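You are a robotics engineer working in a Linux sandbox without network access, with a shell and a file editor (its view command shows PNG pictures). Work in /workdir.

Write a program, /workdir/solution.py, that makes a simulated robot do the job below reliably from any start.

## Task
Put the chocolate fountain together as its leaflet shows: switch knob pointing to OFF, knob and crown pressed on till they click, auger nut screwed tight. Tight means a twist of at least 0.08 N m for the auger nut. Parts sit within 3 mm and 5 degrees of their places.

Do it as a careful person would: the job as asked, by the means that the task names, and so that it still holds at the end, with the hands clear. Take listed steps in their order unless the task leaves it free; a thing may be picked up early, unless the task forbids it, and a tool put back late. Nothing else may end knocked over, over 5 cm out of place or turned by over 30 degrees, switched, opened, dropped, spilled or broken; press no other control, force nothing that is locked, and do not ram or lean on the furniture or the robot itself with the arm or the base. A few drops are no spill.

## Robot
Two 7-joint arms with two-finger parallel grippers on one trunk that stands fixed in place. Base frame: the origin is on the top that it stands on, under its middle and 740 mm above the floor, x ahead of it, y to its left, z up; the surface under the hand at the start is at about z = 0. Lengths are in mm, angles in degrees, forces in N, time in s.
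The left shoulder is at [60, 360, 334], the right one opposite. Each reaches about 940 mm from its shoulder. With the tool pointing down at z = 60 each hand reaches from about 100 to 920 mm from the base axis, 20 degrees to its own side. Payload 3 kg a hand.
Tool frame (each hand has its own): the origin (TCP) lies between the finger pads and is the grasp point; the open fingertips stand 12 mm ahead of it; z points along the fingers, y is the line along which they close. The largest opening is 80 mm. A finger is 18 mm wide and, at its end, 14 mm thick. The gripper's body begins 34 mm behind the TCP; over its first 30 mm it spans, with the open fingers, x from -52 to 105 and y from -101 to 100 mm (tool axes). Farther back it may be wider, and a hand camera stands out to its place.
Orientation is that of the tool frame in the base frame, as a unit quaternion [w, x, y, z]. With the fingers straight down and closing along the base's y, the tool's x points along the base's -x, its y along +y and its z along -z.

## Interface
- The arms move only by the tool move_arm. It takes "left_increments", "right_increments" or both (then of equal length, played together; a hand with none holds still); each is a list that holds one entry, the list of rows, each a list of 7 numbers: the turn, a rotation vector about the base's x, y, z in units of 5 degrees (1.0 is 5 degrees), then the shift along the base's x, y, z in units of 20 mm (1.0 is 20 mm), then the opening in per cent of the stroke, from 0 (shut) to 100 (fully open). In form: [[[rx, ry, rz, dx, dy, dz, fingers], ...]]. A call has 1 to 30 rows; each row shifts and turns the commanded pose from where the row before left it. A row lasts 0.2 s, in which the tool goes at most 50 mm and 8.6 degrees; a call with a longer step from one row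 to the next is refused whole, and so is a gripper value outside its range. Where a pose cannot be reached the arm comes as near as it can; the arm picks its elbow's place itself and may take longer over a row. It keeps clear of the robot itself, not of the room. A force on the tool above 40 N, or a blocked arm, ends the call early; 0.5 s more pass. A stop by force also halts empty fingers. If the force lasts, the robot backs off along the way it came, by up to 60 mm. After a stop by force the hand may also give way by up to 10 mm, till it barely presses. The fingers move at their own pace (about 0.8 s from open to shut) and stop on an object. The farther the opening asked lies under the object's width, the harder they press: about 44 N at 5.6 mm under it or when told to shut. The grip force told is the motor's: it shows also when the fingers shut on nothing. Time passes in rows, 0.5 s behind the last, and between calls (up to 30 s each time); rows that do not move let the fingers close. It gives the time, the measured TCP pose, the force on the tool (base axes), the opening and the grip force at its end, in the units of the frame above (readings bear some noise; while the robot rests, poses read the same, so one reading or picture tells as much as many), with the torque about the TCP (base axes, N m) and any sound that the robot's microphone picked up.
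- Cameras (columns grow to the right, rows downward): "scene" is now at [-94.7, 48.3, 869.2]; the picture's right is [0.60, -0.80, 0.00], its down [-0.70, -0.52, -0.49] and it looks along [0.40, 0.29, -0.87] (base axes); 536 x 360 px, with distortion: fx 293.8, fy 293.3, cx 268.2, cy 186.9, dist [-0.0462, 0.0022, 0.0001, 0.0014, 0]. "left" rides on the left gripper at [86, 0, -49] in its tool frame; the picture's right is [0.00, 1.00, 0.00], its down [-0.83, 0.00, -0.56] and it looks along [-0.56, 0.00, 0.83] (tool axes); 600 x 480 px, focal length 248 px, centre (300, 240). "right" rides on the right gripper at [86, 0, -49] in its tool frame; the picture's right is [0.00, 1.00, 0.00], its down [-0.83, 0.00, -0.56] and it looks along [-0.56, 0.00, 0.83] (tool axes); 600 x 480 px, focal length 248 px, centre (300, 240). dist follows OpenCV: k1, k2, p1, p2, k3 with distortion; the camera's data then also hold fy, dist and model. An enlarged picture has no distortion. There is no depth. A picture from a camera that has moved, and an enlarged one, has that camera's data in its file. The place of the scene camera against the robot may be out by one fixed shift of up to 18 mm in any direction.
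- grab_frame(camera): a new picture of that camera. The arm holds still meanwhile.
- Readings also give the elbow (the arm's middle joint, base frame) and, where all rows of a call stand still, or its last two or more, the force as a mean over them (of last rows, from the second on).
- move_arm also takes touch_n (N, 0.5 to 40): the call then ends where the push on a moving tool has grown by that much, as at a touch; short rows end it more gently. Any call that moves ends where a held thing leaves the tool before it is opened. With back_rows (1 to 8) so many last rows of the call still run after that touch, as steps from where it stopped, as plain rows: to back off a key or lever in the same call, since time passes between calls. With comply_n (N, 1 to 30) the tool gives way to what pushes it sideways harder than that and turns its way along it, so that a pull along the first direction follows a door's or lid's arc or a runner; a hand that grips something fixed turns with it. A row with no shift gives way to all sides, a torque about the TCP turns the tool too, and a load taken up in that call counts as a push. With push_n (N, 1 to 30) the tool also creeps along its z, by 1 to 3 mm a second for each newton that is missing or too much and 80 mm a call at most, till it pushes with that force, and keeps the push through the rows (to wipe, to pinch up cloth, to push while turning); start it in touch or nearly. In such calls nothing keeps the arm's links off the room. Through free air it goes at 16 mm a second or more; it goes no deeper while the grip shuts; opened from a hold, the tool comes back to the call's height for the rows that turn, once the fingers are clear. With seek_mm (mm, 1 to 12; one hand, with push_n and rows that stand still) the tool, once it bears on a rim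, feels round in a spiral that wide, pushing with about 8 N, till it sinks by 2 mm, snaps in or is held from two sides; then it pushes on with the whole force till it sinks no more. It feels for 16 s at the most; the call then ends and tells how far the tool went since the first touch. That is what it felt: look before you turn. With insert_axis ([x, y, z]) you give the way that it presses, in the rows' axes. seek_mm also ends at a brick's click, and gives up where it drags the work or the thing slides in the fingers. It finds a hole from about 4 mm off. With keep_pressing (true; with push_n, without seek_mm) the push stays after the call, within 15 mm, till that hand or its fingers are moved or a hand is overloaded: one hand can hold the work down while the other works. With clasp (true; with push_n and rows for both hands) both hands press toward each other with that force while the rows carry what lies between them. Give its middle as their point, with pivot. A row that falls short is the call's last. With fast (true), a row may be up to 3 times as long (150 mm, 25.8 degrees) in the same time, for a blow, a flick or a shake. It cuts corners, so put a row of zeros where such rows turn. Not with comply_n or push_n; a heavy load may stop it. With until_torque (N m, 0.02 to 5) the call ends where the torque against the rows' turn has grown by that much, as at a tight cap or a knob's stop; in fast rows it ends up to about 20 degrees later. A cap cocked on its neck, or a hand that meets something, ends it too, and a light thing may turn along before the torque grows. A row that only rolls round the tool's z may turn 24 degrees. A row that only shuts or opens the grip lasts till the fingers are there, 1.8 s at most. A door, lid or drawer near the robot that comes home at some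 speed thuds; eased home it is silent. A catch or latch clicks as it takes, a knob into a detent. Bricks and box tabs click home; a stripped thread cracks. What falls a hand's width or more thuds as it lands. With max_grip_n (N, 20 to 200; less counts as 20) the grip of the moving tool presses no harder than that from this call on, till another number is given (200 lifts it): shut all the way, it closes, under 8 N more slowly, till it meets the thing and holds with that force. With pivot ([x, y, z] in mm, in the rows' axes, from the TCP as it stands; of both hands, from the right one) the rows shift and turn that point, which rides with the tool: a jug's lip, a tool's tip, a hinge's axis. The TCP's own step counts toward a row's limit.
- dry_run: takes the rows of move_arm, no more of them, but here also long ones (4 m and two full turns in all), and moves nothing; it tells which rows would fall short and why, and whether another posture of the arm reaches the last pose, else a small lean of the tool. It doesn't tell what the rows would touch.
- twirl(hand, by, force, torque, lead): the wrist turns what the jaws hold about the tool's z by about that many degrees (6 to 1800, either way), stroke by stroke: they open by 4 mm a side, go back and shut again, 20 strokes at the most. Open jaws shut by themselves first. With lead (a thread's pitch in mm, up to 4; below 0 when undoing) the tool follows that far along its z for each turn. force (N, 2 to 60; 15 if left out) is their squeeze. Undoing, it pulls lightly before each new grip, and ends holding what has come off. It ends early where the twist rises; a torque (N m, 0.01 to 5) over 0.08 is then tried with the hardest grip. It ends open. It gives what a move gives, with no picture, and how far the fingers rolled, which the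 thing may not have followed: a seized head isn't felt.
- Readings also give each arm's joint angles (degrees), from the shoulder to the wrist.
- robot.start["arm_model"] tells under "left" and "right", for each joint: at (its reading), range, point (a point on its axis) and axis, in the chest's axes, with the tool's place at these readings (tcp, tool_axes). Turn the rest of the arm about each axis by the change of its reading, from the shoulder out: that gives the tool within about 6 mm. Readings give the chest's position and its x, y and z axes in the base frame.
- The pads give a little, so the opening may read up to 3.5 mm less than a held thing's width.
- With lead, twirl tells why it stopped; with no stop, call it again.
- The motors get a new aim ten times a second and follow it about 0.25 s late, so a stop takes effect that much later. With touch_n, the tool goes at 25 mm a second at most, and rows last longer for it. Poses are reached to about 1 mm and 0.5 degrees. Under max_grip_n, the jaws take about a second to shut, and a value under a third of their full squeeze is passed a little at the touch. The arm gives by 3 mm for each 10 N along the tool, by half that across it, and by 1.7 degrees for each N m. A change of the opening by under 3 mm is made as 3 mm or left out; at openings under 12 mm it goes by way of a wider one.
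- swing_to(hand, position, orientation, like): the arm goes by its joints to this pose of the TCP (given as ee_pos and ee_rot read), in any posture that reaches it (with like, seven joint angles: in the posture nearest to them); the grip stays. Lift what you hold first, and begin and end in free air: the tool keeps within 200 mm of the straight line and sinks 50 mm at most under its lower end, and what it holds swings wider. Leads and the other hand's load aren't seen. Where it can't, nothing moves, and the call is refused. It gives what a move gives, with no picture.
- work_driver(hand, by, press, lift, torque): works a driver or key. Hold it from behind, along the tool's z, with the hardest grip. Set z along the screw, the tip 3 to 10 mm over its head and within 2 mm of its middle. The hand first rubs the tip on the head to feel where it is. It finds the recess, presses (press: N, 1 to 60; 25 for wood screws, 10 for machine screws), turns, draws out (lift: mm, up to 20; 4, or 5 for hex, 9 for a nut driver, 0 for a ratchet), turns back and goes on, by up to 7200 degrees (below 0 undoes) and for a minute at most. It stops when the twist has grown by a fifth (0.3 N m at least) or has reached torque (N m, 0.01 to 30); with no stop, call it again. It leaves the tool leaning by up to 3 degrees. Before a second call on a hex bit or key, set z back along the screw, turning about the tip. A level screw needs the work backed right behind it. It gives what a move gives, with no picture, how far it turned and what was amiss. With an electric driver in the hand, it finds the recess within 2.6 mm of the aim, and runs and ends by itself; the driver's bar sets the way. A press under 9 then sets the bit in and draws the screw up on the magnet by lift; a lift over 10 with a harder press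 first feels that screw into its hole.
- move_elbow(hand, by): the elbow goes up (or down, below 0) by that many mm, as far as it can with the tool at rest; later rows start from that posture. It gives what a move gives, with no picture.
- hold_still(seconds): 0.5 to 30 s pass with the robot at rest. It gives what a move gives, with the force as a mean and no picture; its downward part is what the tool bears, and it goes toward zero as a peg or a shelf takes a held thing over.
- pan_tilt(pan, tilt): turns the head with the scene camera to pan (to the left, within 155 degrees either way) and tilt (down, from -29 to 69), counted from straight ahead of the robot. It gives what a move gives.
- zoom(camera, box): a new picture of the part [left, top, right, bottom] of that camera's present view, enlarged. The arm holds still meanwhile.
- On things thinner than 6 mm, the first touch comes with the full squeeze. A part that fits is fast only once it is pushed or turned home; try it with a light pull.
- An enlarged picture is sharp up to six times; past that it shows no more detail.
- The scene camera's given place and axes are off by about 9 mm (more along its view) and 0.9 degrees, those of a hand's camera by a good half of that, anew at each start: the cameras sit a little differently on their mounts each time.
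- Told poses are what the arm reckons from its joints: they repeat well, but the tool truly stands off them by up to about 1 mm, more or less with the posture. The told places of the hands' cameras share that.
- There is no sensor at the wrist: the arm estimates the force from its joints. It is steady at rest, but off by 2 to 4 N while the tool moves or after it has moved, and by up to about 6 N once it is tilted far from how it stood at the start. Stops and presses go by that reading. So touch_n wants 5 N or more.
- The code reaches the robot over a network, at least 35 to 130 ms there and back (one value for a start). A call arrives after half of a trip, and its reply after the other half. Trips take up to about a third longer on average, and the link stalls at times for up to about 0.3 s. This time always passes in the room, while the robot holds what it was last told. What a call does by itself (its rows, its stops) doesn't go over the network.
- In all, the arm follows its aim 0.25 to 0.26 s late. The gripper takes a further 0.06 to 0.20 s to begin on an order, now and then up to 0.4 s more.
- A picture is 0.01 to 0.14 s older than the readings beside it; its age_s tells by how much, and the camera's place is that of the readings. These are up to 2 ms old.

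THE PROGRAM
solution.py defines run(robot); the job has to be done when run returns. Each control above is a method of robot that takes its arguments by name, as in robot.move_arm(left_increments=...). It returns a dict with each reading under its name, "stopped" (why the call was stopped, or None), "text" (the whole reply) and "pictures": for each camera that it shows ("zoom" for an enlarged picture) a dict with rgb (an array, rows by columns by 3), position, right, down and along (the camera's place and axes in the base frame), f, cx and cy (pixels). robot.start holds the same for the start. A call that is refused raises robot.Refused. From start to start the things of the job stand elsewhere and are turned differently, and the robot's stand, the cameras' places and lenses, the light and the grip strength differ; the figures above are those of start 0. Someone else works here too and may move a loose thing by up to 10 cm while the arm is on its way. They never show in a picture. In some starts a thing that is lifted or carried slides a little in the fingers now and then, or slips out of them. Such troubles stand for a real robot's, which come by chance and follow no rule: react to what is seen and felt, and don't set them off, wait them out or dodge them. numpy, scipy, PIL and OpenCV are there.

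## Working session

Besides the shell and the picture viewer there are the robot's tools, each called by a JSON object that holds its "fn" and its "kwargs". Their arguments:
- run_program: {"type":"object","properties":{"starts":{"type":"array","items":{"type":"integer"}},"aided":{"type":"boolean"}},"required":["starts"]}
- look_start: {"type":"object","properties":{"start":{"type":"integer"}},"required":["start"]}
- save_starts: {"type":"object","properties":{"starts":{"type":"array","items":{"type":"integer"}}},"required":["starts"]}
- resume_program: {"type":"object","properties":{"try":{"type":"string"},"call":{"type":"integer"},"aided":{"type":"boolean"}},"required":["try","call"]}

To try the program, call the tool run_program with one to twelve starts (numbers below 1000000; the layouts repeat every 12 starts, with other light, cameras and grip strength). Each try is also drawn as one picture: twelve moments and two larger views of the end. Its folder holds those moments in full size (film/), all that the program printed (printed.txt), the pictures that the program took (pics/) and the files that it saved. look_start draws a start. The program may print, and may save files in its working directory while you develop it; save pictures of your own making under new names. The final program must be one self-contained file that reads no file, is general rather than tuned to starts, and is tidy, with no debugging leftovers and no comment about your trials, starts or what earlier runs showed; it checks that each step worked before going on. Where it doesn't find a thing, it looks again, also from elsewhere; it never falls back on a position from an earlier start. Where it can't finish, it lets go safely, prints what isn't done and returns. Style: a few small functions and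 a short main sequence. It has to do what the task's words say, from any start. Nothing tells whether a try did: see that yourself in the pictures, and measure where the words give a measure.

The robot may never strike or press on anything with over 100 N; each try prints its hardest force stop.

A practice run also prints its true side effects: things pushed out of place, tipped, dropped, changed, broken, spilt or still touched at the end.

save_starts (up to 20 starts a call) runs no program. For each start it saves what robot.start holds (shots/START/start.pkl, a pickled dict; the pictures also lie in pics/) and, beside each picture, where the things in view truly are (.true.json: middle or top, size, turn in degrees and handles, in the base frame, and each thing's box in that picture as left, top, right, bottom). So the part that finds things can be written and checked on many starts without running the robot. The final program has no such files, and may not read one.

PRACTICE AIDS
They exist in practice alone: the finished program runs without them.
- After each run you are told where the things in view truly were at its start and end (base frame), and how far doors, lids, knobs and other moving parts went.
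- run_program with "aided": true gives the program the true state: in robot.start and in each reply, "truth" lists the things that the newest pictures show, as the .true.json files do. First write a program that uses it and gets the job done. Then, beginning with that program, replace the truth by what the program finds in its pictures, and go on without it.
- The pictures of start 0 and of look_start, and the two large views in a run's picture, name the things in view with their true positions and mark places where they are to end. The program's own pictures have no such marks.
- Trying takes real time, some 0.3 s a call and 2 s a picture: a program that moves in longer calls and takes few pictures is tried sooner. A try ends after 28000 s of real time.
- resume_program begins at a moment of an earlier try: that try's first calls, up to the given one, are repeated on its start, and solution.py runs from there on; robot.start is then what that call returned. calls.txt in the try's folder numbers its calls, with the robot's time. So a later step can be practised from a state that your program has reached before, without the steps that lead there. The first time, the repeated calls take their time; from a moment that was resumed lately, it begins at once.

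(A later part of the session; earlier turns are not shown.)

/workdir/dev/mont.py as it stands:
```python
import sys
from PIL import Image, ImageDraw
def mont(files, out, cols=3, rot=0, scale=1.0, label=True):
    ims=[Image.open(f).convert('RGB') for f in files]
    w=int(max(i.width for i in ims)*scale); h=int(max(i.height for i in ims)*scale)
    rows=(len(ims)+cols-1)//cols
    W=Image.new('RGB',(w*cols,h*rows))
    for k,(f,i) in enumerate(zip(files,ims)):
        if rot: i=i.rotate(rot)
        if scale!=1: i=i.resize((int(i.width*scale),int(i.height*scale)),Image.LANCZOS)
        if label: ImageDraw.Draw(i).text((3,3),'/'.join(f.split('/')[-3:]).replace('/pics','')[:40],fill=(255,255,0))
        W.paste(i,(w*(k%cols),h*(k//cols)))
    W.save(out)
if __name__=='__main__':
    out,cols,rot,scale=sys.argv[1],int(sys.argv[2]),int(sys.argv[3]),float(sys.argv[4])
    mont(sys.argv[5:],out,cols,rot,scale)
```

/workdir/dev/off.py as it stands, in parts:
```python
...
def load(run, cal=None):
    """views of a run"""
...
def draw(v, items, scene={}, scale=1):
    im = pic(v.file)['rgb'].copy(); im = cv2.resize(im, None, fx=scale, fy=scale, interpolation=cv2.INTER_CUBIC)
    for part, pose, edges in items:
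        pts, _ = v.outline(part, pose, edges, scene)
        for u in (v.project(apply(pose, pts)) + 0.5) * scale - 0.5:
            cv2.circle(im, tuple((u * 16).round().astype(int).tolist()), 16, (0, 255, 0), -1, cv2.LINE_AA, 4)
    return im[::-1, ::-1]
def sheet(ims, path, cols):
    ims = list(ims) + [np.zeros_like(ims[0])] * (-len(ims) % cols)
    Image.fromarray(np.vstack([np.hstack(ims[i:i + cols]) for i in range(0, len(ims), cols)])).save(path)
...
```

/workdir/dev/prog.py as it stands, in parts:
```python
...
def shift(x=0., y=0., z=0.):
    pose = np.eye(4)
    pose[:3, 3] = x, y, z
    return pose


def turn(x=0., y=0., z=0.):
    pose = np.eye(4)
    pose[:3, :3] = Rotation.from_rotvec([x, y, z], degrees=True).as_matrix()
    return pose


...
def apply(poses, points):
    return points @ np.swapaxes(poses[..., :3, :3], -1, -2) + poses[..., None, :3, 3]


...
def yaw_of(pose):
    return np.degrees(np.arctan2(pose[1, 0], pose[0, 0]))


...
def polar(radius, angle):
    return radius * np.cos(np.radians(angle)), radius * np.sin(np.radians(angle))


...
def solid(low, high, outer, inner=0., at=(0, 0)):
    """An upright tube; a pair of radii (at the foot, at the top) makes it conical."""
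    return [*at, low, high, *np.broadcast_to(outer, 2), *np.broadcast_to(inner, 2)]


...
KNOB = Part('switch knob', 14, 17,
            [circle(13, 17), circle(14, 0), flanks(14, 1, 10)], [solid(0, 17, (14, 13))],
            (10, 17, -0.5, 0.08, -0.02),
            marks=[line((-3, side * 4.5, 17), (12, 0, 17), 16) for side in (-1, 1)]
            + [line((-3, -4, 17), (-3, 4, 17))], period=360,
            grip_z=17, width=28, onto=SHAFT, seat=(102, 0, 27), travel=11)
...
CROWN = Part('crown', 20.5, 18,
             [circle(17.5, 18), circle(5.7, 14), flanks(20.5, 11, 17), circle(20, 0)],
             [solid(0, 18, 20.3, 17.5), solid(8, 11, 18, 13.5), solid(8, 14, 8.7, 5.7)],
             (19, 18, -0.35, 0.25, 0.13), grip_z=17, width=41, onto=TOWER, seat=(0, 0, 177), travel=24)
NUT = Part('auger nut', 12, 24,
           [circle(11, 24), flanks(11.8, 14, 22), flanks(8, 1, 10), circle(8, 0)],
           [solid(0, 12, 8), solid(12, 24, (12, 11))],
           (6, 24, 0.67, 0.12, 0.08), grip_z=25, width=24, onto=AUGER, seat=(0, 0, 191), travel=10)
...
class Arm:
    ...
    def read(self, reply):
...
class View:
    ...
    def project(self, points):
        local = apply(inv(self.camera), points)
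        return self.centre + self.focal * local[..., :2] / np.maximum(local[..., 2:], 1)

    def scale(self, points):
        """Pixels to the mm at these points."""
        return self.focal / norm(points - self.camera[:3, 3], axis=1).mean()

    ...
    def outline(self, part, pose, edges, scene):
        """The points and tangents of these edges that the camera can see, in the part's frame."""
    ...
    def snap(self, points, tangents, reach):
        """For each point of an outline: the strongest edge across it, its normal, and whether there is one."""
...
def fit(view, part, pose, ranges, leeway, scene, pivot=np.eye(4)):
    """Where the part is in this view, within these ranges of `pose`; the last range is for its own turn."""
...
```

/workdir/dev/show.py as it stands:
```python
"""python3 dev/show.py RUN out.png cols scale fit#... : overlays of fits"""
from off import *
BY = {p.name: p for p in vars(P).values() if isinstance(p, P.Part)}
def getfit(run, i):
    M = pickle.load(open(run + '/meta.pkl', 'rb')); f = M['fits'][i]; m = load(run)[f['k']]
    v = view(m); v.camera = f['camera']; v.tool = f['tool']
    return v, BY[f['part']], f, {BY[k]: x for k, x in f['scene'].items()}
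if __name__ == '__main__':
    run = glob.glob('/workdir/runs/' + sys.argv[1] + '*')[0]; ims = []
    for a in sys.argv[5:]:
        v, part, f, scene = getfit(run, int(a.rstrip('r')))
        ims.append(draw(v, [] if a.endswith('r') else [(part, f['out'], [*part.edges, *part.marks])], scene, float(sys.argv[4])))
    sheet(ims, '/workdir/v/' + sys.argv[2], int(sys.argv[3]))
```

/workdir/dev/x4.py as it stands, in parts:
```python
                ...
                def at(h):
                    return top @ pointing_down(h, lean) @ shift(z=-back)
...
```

View /workdir/v/m.png

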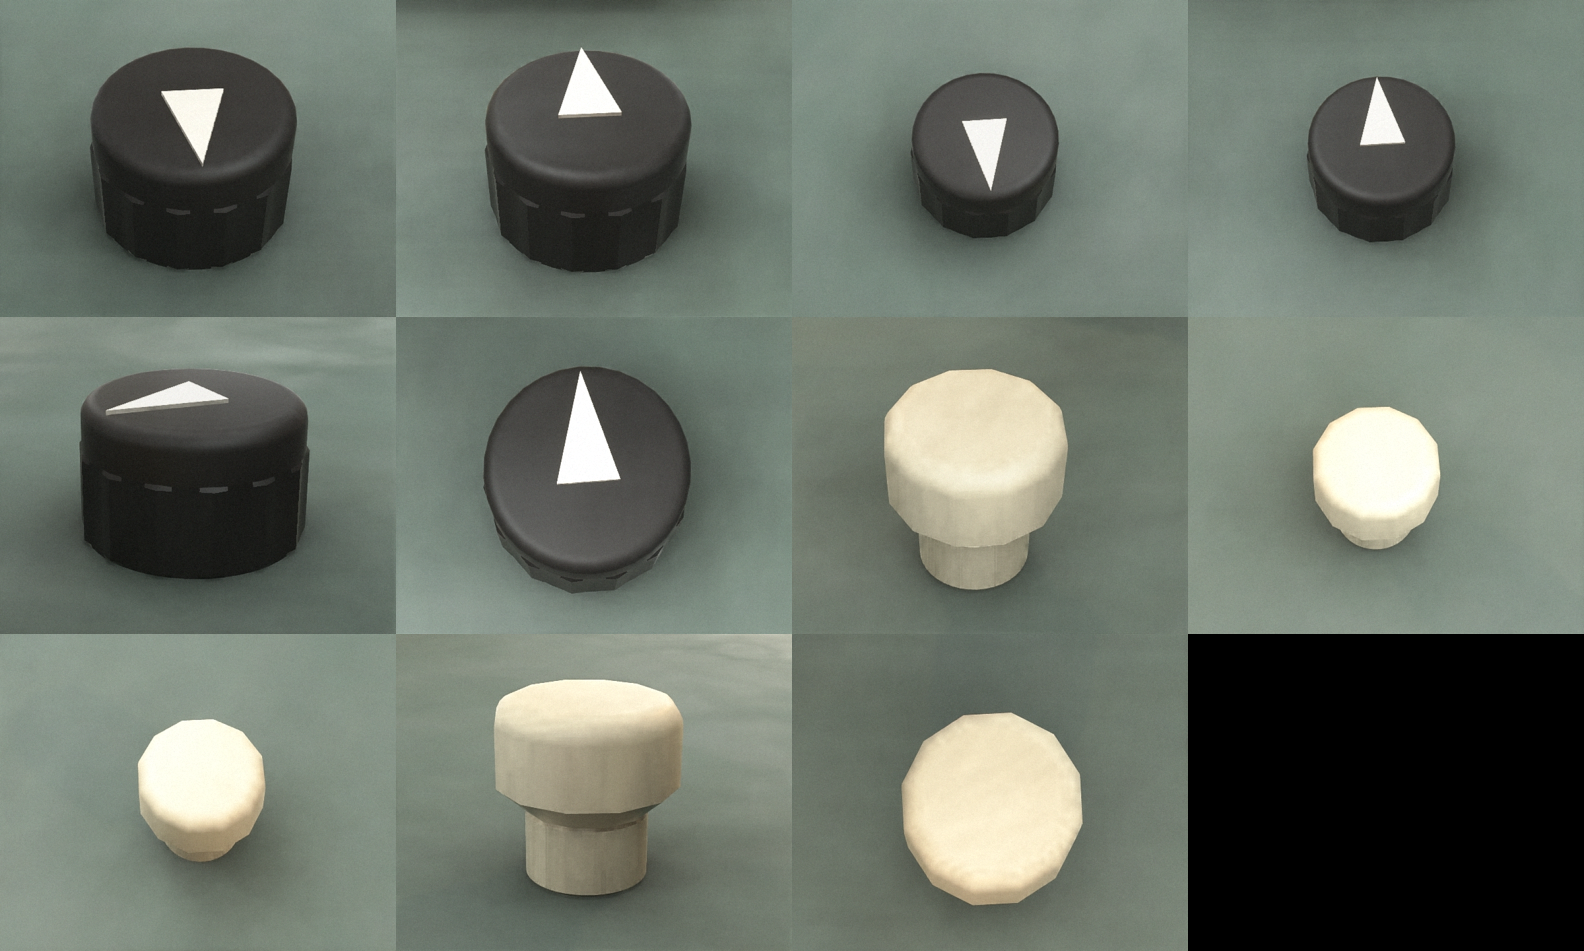

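```bash
cd /workdir/dev; python3 show.py 018 m.png 4 0.66 30r 31r 33r 34r 35r 37r 39r 40r 53r 54r 56r 57r; python3 show.py 018 m2.png 4 0.66 64r 66r 68r 69r 71r 73r 75r 76r 78r 79r 81r 82r
```

```text
(no output)
```

View /workdir/v/m.png

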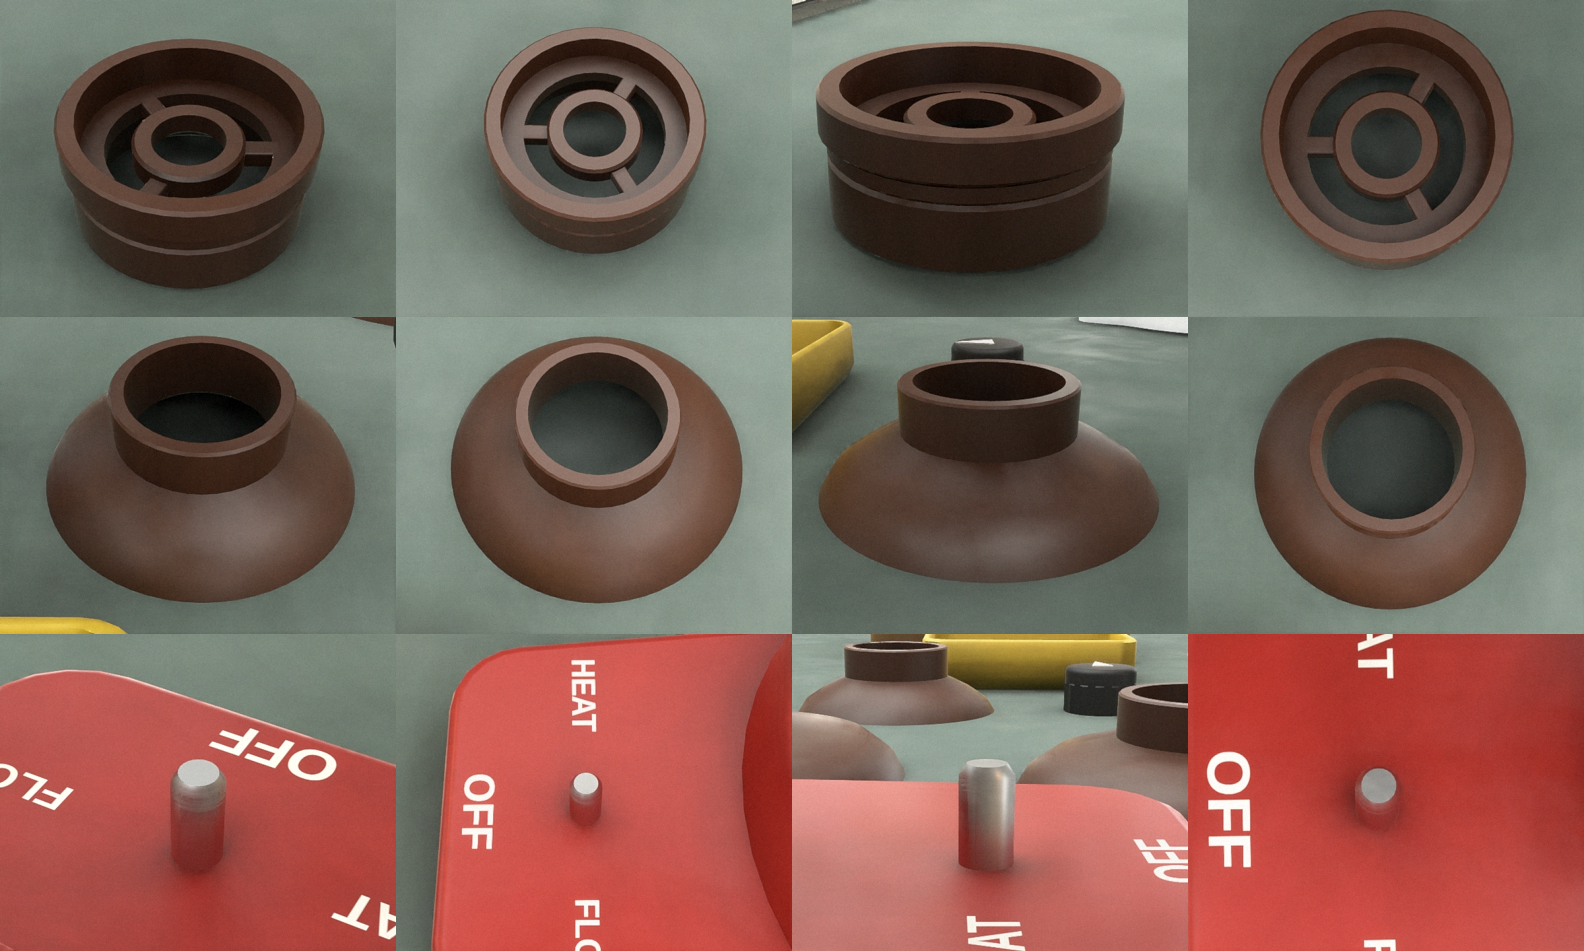

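View /workdir/v/m2.png

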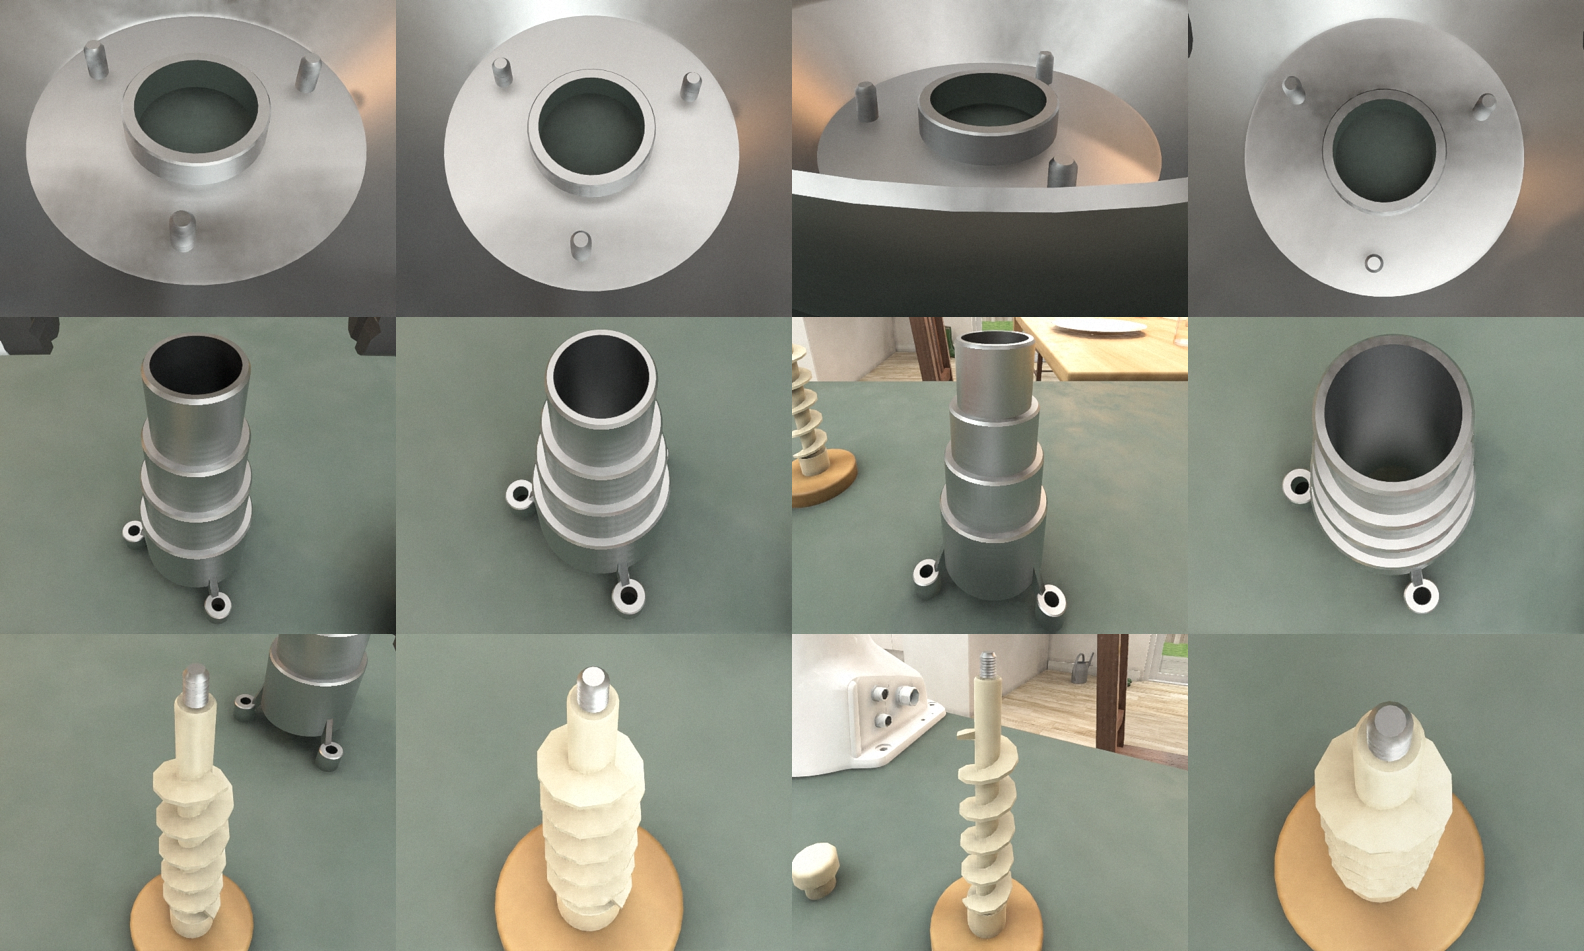

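```bash
cd /workdir/dev && cat > dims.py <<'E'
from show import *
from scipy.optimize import least_squares
import dataclasses
RUN='/workdir/runs/018_start11'
F=pickle.load(open(RUN+'/meta.pkl','rb'))['fits']
def prim(kind, v, eye):
    if kind=='c':
        r,z=v[:2]; at=v[2:4] if len(v)>2 else (0,0); a=np.radians(np.arange(0,360,6.))
        return np.c_[at[0]+r*np.cos(a),at[1]+r*np.sin(a),z+0*a], np.c_[-np.sin(a),np.cos(a),0*a]
    if kind=='f':
        r,lo,hi=v[:3]; at=v[3:5] if len(v)>3 else (0,0); away=eye[:2]-at; half=np.arccos(min(1,r/norm(away))); b=np.arctan2(away[1],away[0])
        pts=np.array([[at[0]+r*np.cos(a),at[1]+r*np.sin(a),z] for a in (b-half,b+half) for z in np.linspace(lo,hi,10)])
        return pts,np.tile([0,0,1.],(20,1))
    if kind=='l':
        a,b=np.array(v[:3],float),np.array(v[3:6],float); s=np.linspace(.1,.9,12)[:,None]
        return a+s*(b-a),np.tile((b-a)/norm(b-a),(12,1))
def measure(name, model, x0, names=None, start=None, out='m.png', skip=(), reaches=(0.9,0.6,0.4,0.3), only=None, scale=0.66, yawfree=False):
    ids=[i for i,f in enumerate(F) if 'tag' in f and f['part']==name and i not in skip]
    V=[getfit(RUN,i) for i in ids]; part=V[0][1]; pose0=V[0][2]['out'] if start is None else start
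    keys=list(x0); n=len(keys); x=np.r_[[x0[k] for k in keys],0,0,0,np.zeros(3*len(V))]; xs=x.copy()
    def pose(x,k): return shift(*x[n+3+3*k:n+6+3*k])@shift(x[n],x[n+1])@pose0@turn(z=x[n+2]*yawfree)
    def geo(x,k):
        eye=(inv(pose(x,k))@V[k][0].camera)[:3,3]; ps=[]
        for m in model(**dict(zip(keys,x))):
            p,t=prim(m[0],m[1],eye); ps.append((p,t,m[2:] and m[2]))
        keep=np.concatenate([np.ones(len(p),bool) if not side else (p[:,:2]@eye[:2]/norm(eye[:2])/norm(p[:,:2],axis=1)*(1 if side=='near' else -1)>0.1) for p,t,side in ps])
        return np.concatenate([p for p,_,_ in ps]),np.concatenate([t for _,t,_ in ps]),np.concatenate([[i]*len(p[0]) for i,p in enumerate(ps)]),keep
    for reach in reaches:
        meas=[]
        for k,(v,_,f,scene) in enumerate(V):
            p,t,lab,keep=geo(x,k); T=pose(x,k)
            vis,_=v.outline(part,T,[lambda e:(p,t)],{q:s for q,s in scene.items() if q is not part})
            m=np.array([(np.abs(vis-q).sum(1)<1e-9).any() for q in p])&keep
            sc=v.scale(apply(T,p)); px,nr,seen=v.snap(apply(T,p),t@T[:3,:3].T,max(2,reach*sc))
            meas.append((px,nr,m&seen,sc,lab,m))
        def res(x,split=False):
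            out=[((V[k][0].project(apply(pose(x,k),geo(x,k)[0]))-px)*nr).sum(1)/sc/0.1 for k,(px,nr,m,sc,lab,_) in enumerate(meas)]
            if split: return out
            return np.r_[np.concatenate([o[m[2]] for o,m in zip(out,meas)]),x[n+3:]/0.1,(x-xs)[:n+3]/5]
        x=least_squares(res,x,loss='cauchy').x
    print(name,{k:round(float(v),2) for k,v in zip(keys,x)},'xy yaw',pose(x,0)[:2,3],P.yaw_of(pose(x,0)).round(1)); R=res(x,True)
    for k,(r,m) in enumerate(zip(R,meas)):
        print('  ',ids[k],F[ids[k]]['tag'],x[n+3+3*k:n+6+3*k],' '.join(f'{np.median(r[m[2]&(m[4]==j)])/10:5.2f}/{np.median(np.abs(r[m[2]&(m[4]==j)]))/10:.2f}({(m[2]&(m[4]==j)).sum()}/{(m[5]&(m[4]==j)).sum()})' if (m[2]&(m[4]==j)).any() else '   -   ' for j in range(m[4].max()+1)))
    ims=[]
    for k in range(len(V)):
        p,t,_,_=geo(x,k); m=meas[k][5]; ims.append(draw(V[k][0],[(part,pose(x,k),[lambda e:(p[m],t[m])])],{},scale))
    sheet(ims,'/workdir/v/'+out,4 if len(ims)>6 else 3)
    return pose(x,0)
if __name__=='__main__':
  w=sys.argv[1:]
  if 'knob' in w: measure('switch knob',lambda r1,z1,r0,rf,a,b,c,h:[('c',(r1,z1),'far'),('c',(r0,0),'near'),('f',(rf,1,10)),('l',(a,b,h,c,0,h)),('l',(a,-b,h,c,0,h)),('l',(a,-b,h,a,b,h))],dict(r1=13,z1=16.5,r0=14,rf=14,a=-2,b=4,c=12,h=17.3),yawfree=True,out='m.png')
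  if 'nut' in w: measure('auger nut',lambda r1,z1,r0,rf,rs,r2,z2:[('c',(r1,z1),'far'),('c',(r0,0),'near'),('f',(rf,14,21)),('f',(rs,1,8)),('c',(r2,z2),'near')],dict(r1=10.5,z1=24,r0=8,rf=11.8,rs=8,r2=11.8,z2=12.5),out='m2.png',reaches=(1.5,1,.6,.4))
  if 'crown' in w: measure('crown',lambda r1,z1,r0,rf,r2,z2,r3,z3,rl:[('c',(r1,z1)),('c',(r2,z2)),('c',(r0,0),'near'),('f',(rf,13,17)),('c',(r3,z3),'far'),('f',(rl,1,7))],dict(r1=17.5,z1=18,r0=19.5,rf=20.5,r2=5.7,z2=14,r3=20.2,z3=17.7,rl=19.7),reaches=(1.2,.8,.6,.4))
  for nm,b,s,h in (('small',16.4,38,24),('medium',19.9,49,25),('large',23.4,60,26)):
    if nm in w: measure(nm+' tier',lambda b,h,s,z0,c:[('c',(b,h)),('c',(s,z0)),('f',(c,h-8,h-1.5))],dict(b=b,h=h,s=s,z0=.2,c=b+3.6),out='m2.png',start=shift(360,317) if nm=='large' else None,reaches=(1.2,.8,.6,.4))
  if 'shaft' in w: measure('switch shaft',lambda r,h,f:[('c',(r,h)),('f',(f,3,9))],dict(r=2.2,h=11,f=3))
  if 'basin' in w: measure('basin',lambda r,h,R,z,c,p,ph,pr,pf:[('c',(r,h)),('c',(R,z)),('f',(c,4,10))]+[('c',(pr,ph,*P.polar(p,a))) for a in (60,180,300)]+[('f',(pf,4,11,*P.polar(p,a))) for a in (60,180,300)],dict(r=16.4,h=12,R=47.1,z=3,c=20,p=37,ph=14,pr=2,pf=3),yawfree=True,reaches=(1.2,.8,.6,.4))
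  if 'tower' in w: measure('tower',lambda r,h,a,b,c,d,p,ph,pr,po:[('c',(r,h)),('f',(a,104,128)),('f',(b,80,100)),('f',(c,56,76)),('f',(d,24,52))]+[('c',(q,ph,*P.polar(p,a))) for q in (pr,po) for a in (60,180,300)],dict(r=13.5,h=130,a=16,b=19.5,c=23,d=26.5,p=37,ph=12.5,pr=3.5,po=6.3),yawfree=True,out='m2.png',reaches=(1.2,.8,.6,.4))
E
python3 dims.py knob nut
```

```text
switch knob {'r1': 13.42, 'z1': 15.44, 'r0': 13.63, 'rf': 13.81, 'a': -2.12, 'b': 4.15, 'c': 12.34, 'h': 17.36} xy yaw [231.42 196.73] -85.9
   24 (20, 0, 90) [-0.12 -0.08 -0.03] -0.01/0.04(6/6)  0.01/0.04(25/25) -0.15/0.15(20/20) -0.02/0.02(12/12) -0.02/0.02(12/12) -0.01/0.01(12/12)
   25 (20, 0, 270) [-0.02  0.09  0.01]  0.01/0.02(4/4)  0.02/0.04(25/25) -0.18/0.18(20/20)  0.04/0.04(12/12)  0.01/0.01(12/12)  0.01/0.01(12/12)
   26 (110, 0, 90) [ 0.23 -0.05 -0.06] -0.01/0.04(15/15) -0.02/0.08(26/27) -0.11/0.11(20/20) -0.04/0.04(12/12)  0.01/0.01(12/12) -0.01/0.02(12/12)
   27 (110, 0, 270) [ 0.01  0.28 -0.03] -0.01/0.02(15/15) -0.03/0.09(27/27) -0.12/0.17(19/20)  0.01/0.01(12/12)  0.02/0.02(12/12) -0.02/0.03(12/12)
   28 (25, 35, 150) [ 0.04 -0.18 -0.18]  0.04/0.04(2/2)  0.01/0.03(27/27)  0.04/0.04(20/20)  0.02/0.02(12/12)  0.02/0.02(12/12)  0.04/0.04(12/12)
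   29 (20, -34, 270) [-0.59  0.09 -0.07]  0.01/0.02(28/28)  0.03/0.08(20/20)  0.06/0.09(18/20)  0.01/0.01(12/12) -0.03/0.03(12/12) -0.02/0.02(12/12)
auger nut {'r1': 11.56, 'z1': 21.78, 'r0': 8.06, 'rf': 11.9, 'rs': 8.06, 'r2': 11.85, 'z2': 12.59} xy yaw [174.66 524.26] 0.0
   59 (20, 0, 120) [ 0.14 -0.   -0.03]  0.04/0.15(4/4)  0.01/0.01(28/28)  0.11/0.11(20/20) -0.03/0.03(8/8)  0.01/0.10(28/28)
   60 (110, 0, 90) [ 0.57 -0.23 -0.01] -0.02/0.08(11/11)  0.01/0.03(21/21)  0.08/0.09(20/20)    -    -0.00/0.13(28/28)
   61 (110, 0, 270) [ 0.03 -0.33  0.01] -0.00/0.13(11/11) -0.02/0.03(21/21)  0.10/0.10(20/20)    -     0.01/0.14(27/28)
   62 (25, 35, 180) [-0.08  0.03  0.12]  0.05/0.06(3/3) -0.01/0.01(28/28)  0.13/0.13(20/20) -0.03/0.03(20/20)  0.00/0.05(28/28)
   63 (20, -34, 330) [-0.19  0.06 -0.01]  0.01/0.14(28/28)    -    -0.03/0.04(20/20)    -     0.03/0.11(28/28)
```

View /workdir/v/m2.png

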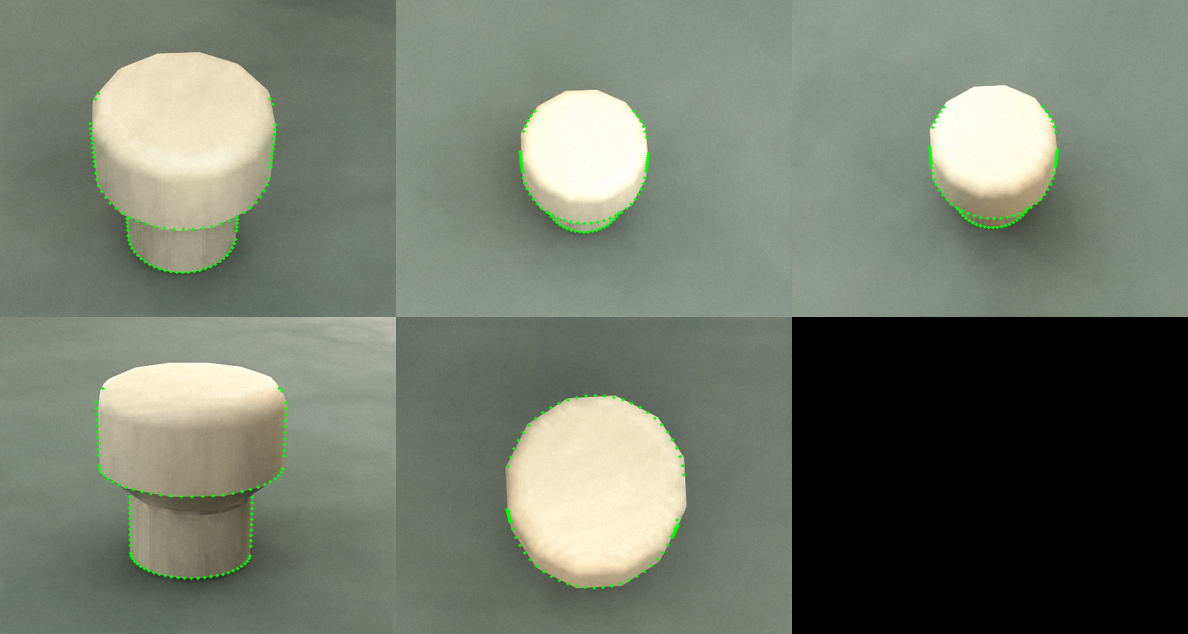

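```bash
cd /workdir/dev && python3 - <<'E'
s=open('dims.py').read()
s=s.replace("  w=sys.argv[1:]\n","  w=sys.argv[1:]\n  P.KNOB.solids=[P.solid(0,15,13.3)]; P.NUT.solids=[P.solid(0,12,8),P.solid(12.6,21.5,11)]; P.CROWN.solids=[P.solid(0,17,19.7,17.5),P.solid(8,11,18,13.5),P.solid(8,13.5,8.7,5.7)]\n")
open('dims.py','w').write(s)
E
python3 dims.py knob nut small medium large shaft basin tower crown
```

```text
switch knob {'r1': 13.17, 'z1': 16.04, 'r0': 13.65, 'rf': 13.81, 'a': -2.14, 'b': 4.16, 'c': 12.34, 'h': 17.34} xy yaw [231.42 196.78] -85.9
   24 (20, 0, 90) [-0.12 -0.05 -0.05] -0.01/0.03(29/29)  0.01/0.04(29/29) -0.16/0.16(20/20) -0.02/0.02(12/12) -0.02/0.02(12/12) -0.01/0.01(12/12)
   25 (20, 0, 270) [-0.02  0.04 -0.01] -0.01/0.03(28/28)  0.02/0.04(28/28) -0.18/0.18(20/20)  0.04/0.04(12/12)  0.02/0.02(12/12)  0.02/0.02(12/12)
   26 (110, 0, 90) [ 0.23 -0.04 -0.11] -0.02/0.05(28/28) -0.04/0.11(27/28) -0.11/0.11(20/20) -0.04/0.04(12/12) -0.00/0.01(12/12) -0.02/0.02(12/12)
   27 (110, 0, 270) [ 0.01  0.26 -0.05] -0.03/0.05(28/28) -0.04/0.08(28/28) -0.12/0.16(19/20)  0.01/0.01(12/12)  0.04/0.04(12/12)  0.00/0.03(12/12)
   28 (25, 35, 150) [ 0.05 -0.21 -0.14]  0.10/0.16(28/28)  0.01/0.04(28/28)  0.04/0.04(20/20)  0.01/0.01(12/12)  0.01/0.01(12/12)  0.06/0.06(12/12)
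   29 (20, -34, 270) [-0.6   0.07  0.02]  0.04/0.04(28/28)  0.01/0.09(28/28)  0.07/0.09(18/20)  0.01/0.01(12/12) -0.04/0.04(12/12) -0.04/0.04(12/12)
auger nut {'r1': 11.26, 'z1': 22.54, 'r0': 8.02, 'rf': 11.9, 'rs': 8.02, 'r2': 11.8, 'z2': 12.51} xy yaw [174.64 524.31] 0.0
   59 (20, 0, 120) [ 0.04  0.02 -0.14] -0.02/0.09(28/28) -0.00/0.02(28/28)  0.11/0.11(20/20) -0.06/0.06(11/14) -0.03/0.12(28/28)
   60 (110, 0, 90) [ 0.49 -0.3  -0.03] -0.01/0.12(28/28) -0.00/0.02(23/26)  0.08/0.08(20/20)    -    -0.03/0.15(28/28)
   61 (110, 0, 270) [-0.05 -0.29 -0.01] -0.01/0.12(27/28) -0.02/0.05(23/26)  0.10/0.10(20/20)    -     0.02/0.13(26/28)
   62 (25, 35, 180) [ 0.59 -0.    0.51]  0.23/0.27(28/28)  0.01/0.01(28/28)  0.07/0.07(19/20) -0.03/0.03(20/20)  0.02/0.04(28/28)
   63 (20, -34, 330) [-0.28  0.06  0.06]  0.09/0.13(28/28)    -    -0.02/0.04(20/20)    -     0.06/0.12(28/28)
crown {'r1': 17.89, 'z1': 17.54, 'r0': 19.5, 'rf': 20.32, 'r2': 6.34, 'z2': 13.25, 'r3': 20.45, 'z3': 16.21, 'rl': 19.68} xy yaw [401.98 135.92] 0.0
   30 (20, 0, 270) [ 0.07 -0.    0.08]  0.04/0.13(40/60)    -       -     0.00/0.01(10/20)  0.01/0.22(17/28)  0.02/0.19(9/20)
   31 (110, 0, 90) [-0.04 -0.01 -0.04] -0.05/0.16(37/60) -0.01/0.12(31/60)    -    -0.02/0.10(10/20) -0.04/0.13(16/28)  0.05/0.22(13/20)
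   32 (110, 0, 270) [ 0.34 -0.05  0.04]  0.02/0.12(31/60) -0.06/0.16(29/60)    -     0.04/0.05(10/20) -0.03/0.09(4/28) -0.09/0.19(10/20)
   33 (25, 35, 300) [ 0.01  0.04 -0.21]  0.01/0.11(46/60)  0.01/0.02(8/8)    -     0.11/0.33(3/20)  0.26/0.26(2/5)  0.09/0.26(8/20)
   34 (20, -34, 90) [-0.13  0.58 -1.22]  0.00/0.10(37/60)  0.04/0.10(28/60)    -    -0.02/0.03(11/20) -0.02/0.13(17/28)  0.00/0.16(10/20)
small tier {'b': 16.47, 'h': 23.87, 's': 37.93, 'z0': -0.13, 'c': 19.72} xy yaw [310.27 195.3 ] 0.0
   35 (20, 0, 90) [ 0.23  0.03 -0.27] -0.03/0.04(60/60)  0.01/0.02(43/46)  0.03/0.13(20/20)
   36 (20, 0, 270) [-0.07  0.02 -0.04]  0.00/0.02(60/60)  0.01/0.02(42/45) -0.02/0.10(20/20)
   37 (110, 0, 90) [ 0.34 -0.38 -0.33] -0.01/0.02(60/60)  0.00/0.03(60/60)  0.08/0.08(19/20)
   38 (110, 0, 270) [ 0.32 -0.1   0.02]  0.00/0.02(60/60) -0.01/0.04(60/60)  0.01/0.04(20/20)
   39 (25, 35, 180) [-0.02 -0.01 -0.01] -0.07/0.07(60/60)  0.03/0.05(34/36)  0.01/0.01(20/20)
   40 (20, -34, 90) [0.01 0.   0.13]  0.02/0.03(60/60) -0.01/0.06(60/60) -0.07/0.07(20/20)
   41 (20, -34, 270) [-0.24  0.29  0.04]  0.02/0.03(60/60) -0.02/0.04(60/60) -0.06/0.13(15/20)
medium tier {'b': 20.04, 'h': 24.34, 's': 49.1, 'z0': -0.67, 'c': 23.35} xy yaw [221.33 333.51] 0.0
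   49 (20, 0, 180) [0.02 0.05 0.19]  0.01/0.02(40/40)  0.01/0.03(37/37)  0.03/0.09(19/20)
   50 (110, 0, 120) [ 0.03 -0.06  0.  ] -0.00/0.02(60/60) -0.00/0.04(60/60)  0.03/0.06(20/20)
   51 (110, 0, 300) [ 0.   -0.14  0.  ] -0.01/0.02(60/60)  0.00/0.03(56/60) -0.01/0.02(20/20)
   52 (25, 35, 180) [-0.06  0.08 -0.07] -0.01/0.04(35/35)  0.03/0.07(29/29)  0.01/0.07(20/20)
large tier {'b': 23.48, 'h': 25.59, 's': 59.99, 'z0': -0.43, 'c': 26.8} xy yaw [360.06 317.12] 0.0
   42 (20, 0, 90) [ 0.07  0.02 -0.04] -0.02/0.03(49/49)  0.04/0.04(25/26)  0.00/0.17(20/20)
   43 (20, 0, 270) [-0.15  0.01 -0.  ] -0.01/0.03(51/51)  0.01/0.03(25/27) -0.00/0.06(17/20)
   44 (110, 0, 90) [ 0.06 -0.13 -0.17] -0.01/0.02(60/60)  0.00/0.05(39/47) -0.05/0.07(20/20)
   45 (110, 0, 270) [0.03 0.15 0.06]  0.00/0.02(60/60)  0.01/0.04(34/47)  0.02/0.03(20/20)
   46 (25, 35, 120) [-0.49  0.12  0.13] -0.01/0.06(38/38)  0.03/0.09(20/21) -0.02/0.12(20/20)
   47 (20, -34, 90) [-0.02 -0.1  -0.07] -0.01/0.03(55/55) -0.01/0.06(44/45) -0.02/0.03(16/20)
   48 (20, -34, 270) [-0.28 -0.03  0.28]  0.04/0.04(60/60) -0.04/0.06(44/46)  0.00/0.03(20/20)
switch shaft {'r': 2.26, 'h': 10.7, 'f': 3.0} xy yaw [280.9  479.66] -178.8
   53 (20, 0, 210) [-0.03 -0.03  0.22] -0.02/0.02(60/60) -0.01/0.02(20/20)
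   54 (110, 0, 90) [ 0.05 -0.98 -0.01]  0.01/0.09(40/60) -0.01/0.02(20/20)
   55 (110, 0, 270) [-0.06 -0.    0.01]  0.00/0.01(60/60)  0.00/0.01(20/20)
   56 (25, 35, 270) [ 0.02  0.01 -0.02] -0.01/0.01(44/44) -0.02/0.04(20/20)
   57 (20, -34, 90) [ 0.29 -1.52 -0.01]  0.02/0.09(39/60)  0.01/0.08(18/20)
   58 (20, -34, 270) [-0.01  0.28 -0.  ]  0.00/0.01(60/60) -0.00/0.02(19/20)
basin {'r': 16.46, 'h': 11.39, 'R': 47.11, 'z': 2.35, 'c': 20.01, 'p': 36.06, 'ph': 13.42, 'pr': 2.06, 'pf': 2.96} xy yaw [386.15 690.55] 84.6
   64 (20, 0, 90) [0.34 0.44 0.66]  0.01/0.02(48/48) -0.07/0.07(9/10)  0.01/0.02(19/20) -0.02/0.05(23/23)    -    -0.04/0.06(21/23)  0.06/0.06(10/10) -0.08/0.09(20/20) -0.02/0.02(10/10)
   65 (20, 0, 270) [-0.05  0.14  0.25] -0.01/0.02(48/48) -0.00/0.06(11/12) -0.01/0.07(20/20) -0.01/0.03(13/14)  0.00/0.02(25/25) -0.01/0.01(16/16)  0.03/0.03(10/10)  0.01/0.01(20/20) -0.03/0.03(10/10)
   66 (110, 0, 90) [ 0.3  -0.02 -0.13] -0.01/0.02(60/60) -0.00/0.03(51/52) -0.00/0.03(20/20)  0.01/0.01(23/23)    -    -0.01/0.02(23/23) -0.00/0.01(10/10) -0.01/0.04(20/20)  0.02/0.02(10/10)
   67 (110, 0, 270) [ 0.06  0.22 -0.21] -0.01/0.02(60/60)  0.02/0.05(51/51) -0.00/0.02(20/20) -0.00/0.04(16/16)  0.02/0.02(25/25)  0.01/0.01(17/17)  0.00/0.01(10/10)  0.04/0.04(20/20) -0.03/0.03(10/10)
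   68 (25, 35, 180) [-0.15 -0.08 -0.02]  0.00/0.03(38/38)    -     0.01/0.02(20/20)  0.03/0.05(23/25) -0.09/0.17(21/21)    -    -0.03/0.08(18/20)  0.01/0.02(10/10) -0.00/0.00(7/7)
   69 (20, -34, 90) [ 0.5  -0.21  0.01]  0.01/0.02(60/60)  0.01/0.06(58/60) -0.05/0.05(20/20) -0.01/0.07(22/22) -0.00/0.02(17/17) -0.01/0.02(19/21) -0.10/0.10(19/20)  0.23/0.23(20/20) -0.00/0.04(18/20)
   70 (20, -34, 270) [-0.26  0.    0.14]  0.01/0.02(60/60) -0.01/0.03(60/60)  0.01/0.06(20/20)  0.03/0.03(19/19) -0.01/0.03(23/23)  0.03/0.03(19/19)  0.02/0.02(10/10)  0.00/0.02(20/20) -0.03/0.03(10/10)
tower {'r': 13.22, 'h': 130.33, 'a': 16.11, 'b': 19.89, 'c': 23.64, 'd': 26.64, 'p': 37.39, 'ph': 13.51, 'pr': 3.29, 'po': 6.36} xy yaw [218.81 758.63] -12.7
   71 (20, 0, 90) [ 0.08 -0.03  0.01]  0.04/0.27(38/60) -0.09/0.38(6/20)  0.03/0.32(11/20) -0.41/0.42(16/20) -0.04/0.11(8/20)    -    -0.10/0.10(60/60)  0.25/0.38(35/60)    -     0.06/0.08(58/60) -0.04/0.33(31/60)
   72 (20, 0, 270) [-0.11  0.   -1.24]  0.10/0.28(44/60)  0.01/0.14(4/20) -0.02/0.04(5/20)  0.15/0.32(11/20) -0.16/0.20(5/20)  0.01/0.22(42/60)  0.03/0.30(38/60)    -    -0.01/0.27(22/60)  0.11/0.32(29/60)    -   
   73 (110, 0, 90) [0.09 0.02 1.22]  0.04/0.20(36/60) -0.13/0.35(10/20)  0.04/0.20(16/20) -0.47/0.47(18/20)  0.10/0.17(10/20)    -    -0.01/0.03(60/60)  0.05/0.33(31/60)    -    -0.01/0.04(56/60)  0.01/0.16(28/60)
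   74 (110, 0, 270) [ 0.02  0.42 -1.48] -0.03/0.19(30/60) -0.04/0.25(8/20)  0.08/0.26(11/20) -0.05/0.29(10/20)  0.16/0.18(2/20) -0.00/0.14(32/60)  0.12/0.24(35/60)    -     0.05/0.19(23/60)  0.01/0.25(33/60)    -   
   75 (25, 35, 180) [-0.07  0.32 -0.48] -0.12/0.27(53/60) -0.08/0.57(9/20) -0.10/0.33(4/20)  0.45/0.45(11/20) -0.09/0.26(5/20)  0.06/0.27(28/60)    -     0.15/0.26(35/60) -0.03/0.35(32/60)    -    -0.09/0.38(24/60)
   76 (20, -34, 90) [ 0.67 -0.03  0.55]  0.03/0.23(24/60)  0.07/0.26(14/20)  0.06/0.16(18/20) -0.03/0.06(20/20) -0.09/0.22(10/20)    -     0.03/0.03(60/60) -0.01/0.18(35/60)    -    -0.03/0.05(45/51) -0.07/0.18(19/60)
   77 (20, -34, 270) [-0.25 -0.57 -1.96] -0.02/0.20(34/60) -0.14/0.14(8/20)    -       -     0.04/0.06(5/20) -0.16/0.25(29/60) -0.01/0.24(32/60)    -    -0.01/0.20(23/60)  0.03/0.24(24/60)    -   
```

```bash
cd /workdir/dev && python3 - <<'E'
s=open('dims.py').read()
s=s.replace("    keys=list(x0);","    pose0=P.fit(V[1][0],part,pose0,[8,8,0,0,0,20*yawfree],[2,2,0,0,0],{})[0]\n    keys=list(x0);")
s=s.replace("p=37","p=36").replace("out='m2.png',reaches=(1.2,.8,.6,.4))\n","out='m2.png',reaches=(1.2,.8,.6,.4))\n")
open('dims.py','w').write(s)
E
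python3 dims.py shaft crown tower; python3 mont.py ../v/m3.png 1 0 1 ../v/m.png ../v/m2.png
```

```text
crown {'r1': 17.42, 'z1': 17.64, 'r0': 19.47, 'rf': 20.48, 'r2': 5.92, 'z2': 13.14, 'r3': 20.38, 'z3': 17.44, 'rl': 19.59} xy yaw [402.74 138.12] 0.0
   30 (20, 0, 270) [-0.23 -0.01  0.04]  0.02/0.02(59/60)  0.00/0.01(60/60)  0.01/0.02(27/27)  0.00/0.03(20/20) -0.03/0.03(28/28)  0.02/0.17(14/20)
   31 (110, 0, 90) [ 0.07 -0.24 -0.01] -0.01/0.02(60/60) -0.01/0.01(60/60) -0.00/0.03(28/28)  0.00/0.02(20/20)  0.02/0.02(28/28)  0.06/0.19(20/20)
   32 (110, 0, 270) [-0.01  0.03 -0.14] -0.00/0.02(60/60) -0.00/0.01(60/60) -0.01/0.02(27/27) -0.01/0.02(20/20)  0.01/0.03(28/28) -0.24/0.25(20/20)
   33 (25, 35, 300) [-0.16  0.3  -0.09] -0.01/0.04(56/60) -0.02/0.02(33/33)  0.01/0.03(28/28)  0.02/0.06(20/20)  0.06/0.07(28/28) -0.03/0.09(20/20)
   34 (20, -34, 90) [ 0.07 -0.01 -0.  ] -0.01/0.02(60/60)  0.02/0.02(60/60)  0.01/0.04(21/21) -0.00/0.02(20/20) -0.01/0.03(28/28)  0.01/0.15(20/20)
switch shaft {'r': 2.25, 'h': 10.67, 'f': 3.02} xy yaw [280.87 479.64] -178.8
   53 (20, 0, 210) [-0.06 -0.01  0.22] -0.01/0.01(60/60) -0.00/0.01(20/20)
   54 (110, 0, 90) [ 0.07 -0.04 -0.02]  0.00/0.01(60/60) -0.00/0.01(20/20)
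   55 (110, 0, 270) [-0.06  0.02 -0.  ]  0.01/0.01(60/60)  0.01/0.01(20/20)
   56 (25, 35, 270) [ 0.02  0.   -0.01] -0.01/0.01(42/42) -0.02/0.02(20/20)
   57 (20, -34, 90) [ 0.33 -0.01 -0.02] -0.02/0.02(60/60) -0.01/0.02(13/20)
   58 (20, -34, 270) [-0.01  0.32  0.01]  0.01/0.01(60/60)  0.01/0.02(19/20)
tower {'r': 13.33, 'h': 129.62, 'a': 16.0, 'b': 19.49, 'c': 22.97, 'd': 26.53, 'p': 36.01, 'ph': 11.27, 'pr': 3.34, 'po': 6.45} xy yaw [217.15 760.56] -12.1
   71 (20, 0, 90) [ 0.41 -0.    0.01] -0.02/0.04(60/60) -0.01/0.02(20/20)  0.02/0.05(20/20)  0.08/0.08(18/20) -0.11/0.14(19/20)    -    -0.11/0.11(31/31) -0.01/0.05(39/39)    -     0.34/0.34(20/21)  0.03/0.08(35/35)
   72 (20, 0, 270) [-0.02  0.02  0.01] -0.04/0.07(60/60)  0.02/0.03(19/20) -0.02/0.05(20/20) -0.05/0.07(19/20)  0.02/0.06(17/20)  0.08/0.13(35/35) -0.03/0.03(32/32)    -     0.06/0.13(29/32)  0.05/0.08(32/33)    -   
   73 (110, 0, 90) [0.4  0.01 0.01]  0.00/0.04(60/60) -0.05/0.07(20/20)  0.03/0.04(20/20)  0.03/0.03(20/20) -0.03/0.05(18/20)    -     0.00/0.04(33/33)  0.05/0.06(39/39)    -     0.03/0.04(23/24) -0.01/0.05(32/36)
   74 (110, 0, 270) [ 0.14  0.06 -0.06]  0.02/0.06(60/60)  0.05/0.07(20/20) -0.01/0.03(20/20) -0.01/0.02(20/20) -0.02/0.06(19/20)  0.13/0.14(37/37)  0.02/0.02(34/34)    -    -0.01/0.14(32/34) -0.00/0.02(33/34)    -   
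   75 (25, 35, 180) [-0.04 -0.01 -0.31] -0.03/0.07(43/43)  0.28/0.30(20/20)  0.18/0.18(20/20) -0.03/0.08(20/20) -0.14/0.18(19/20) -0.21/0.21(31/31)    -     0.23/0.23(30/30) -0.03/0.13(27/29)    -    -0.17/0.44(26/30)
   76 (20, -34, 90) [ 0.76 -0.67  0.02]  0.13/0.26(58/60) -0.19/0.19(19/20) -0.04/0.06(20/20)  0.07/0.07(20/20)  0.08/0.08(20/20)    -    -0.13/0.14(34/34)  0.17/0.23(36/36)    -     0.05/0.09(12/17)  0.02/0.20(33/36)
   77 (20, -34, 270) [-0.1  -0.13  0.54]  0.15/0.15(60/60) -0.06/0.06(20/20) -0.01/0.05(20/20)  0.03/0.04(20/20)  0.05/0.06(20/20) -0.03/0.07(36/36)  0.23/0.23(34/34)    -     0.01/0.09(28/35) -0.14/0.14(25/25)    -   
```

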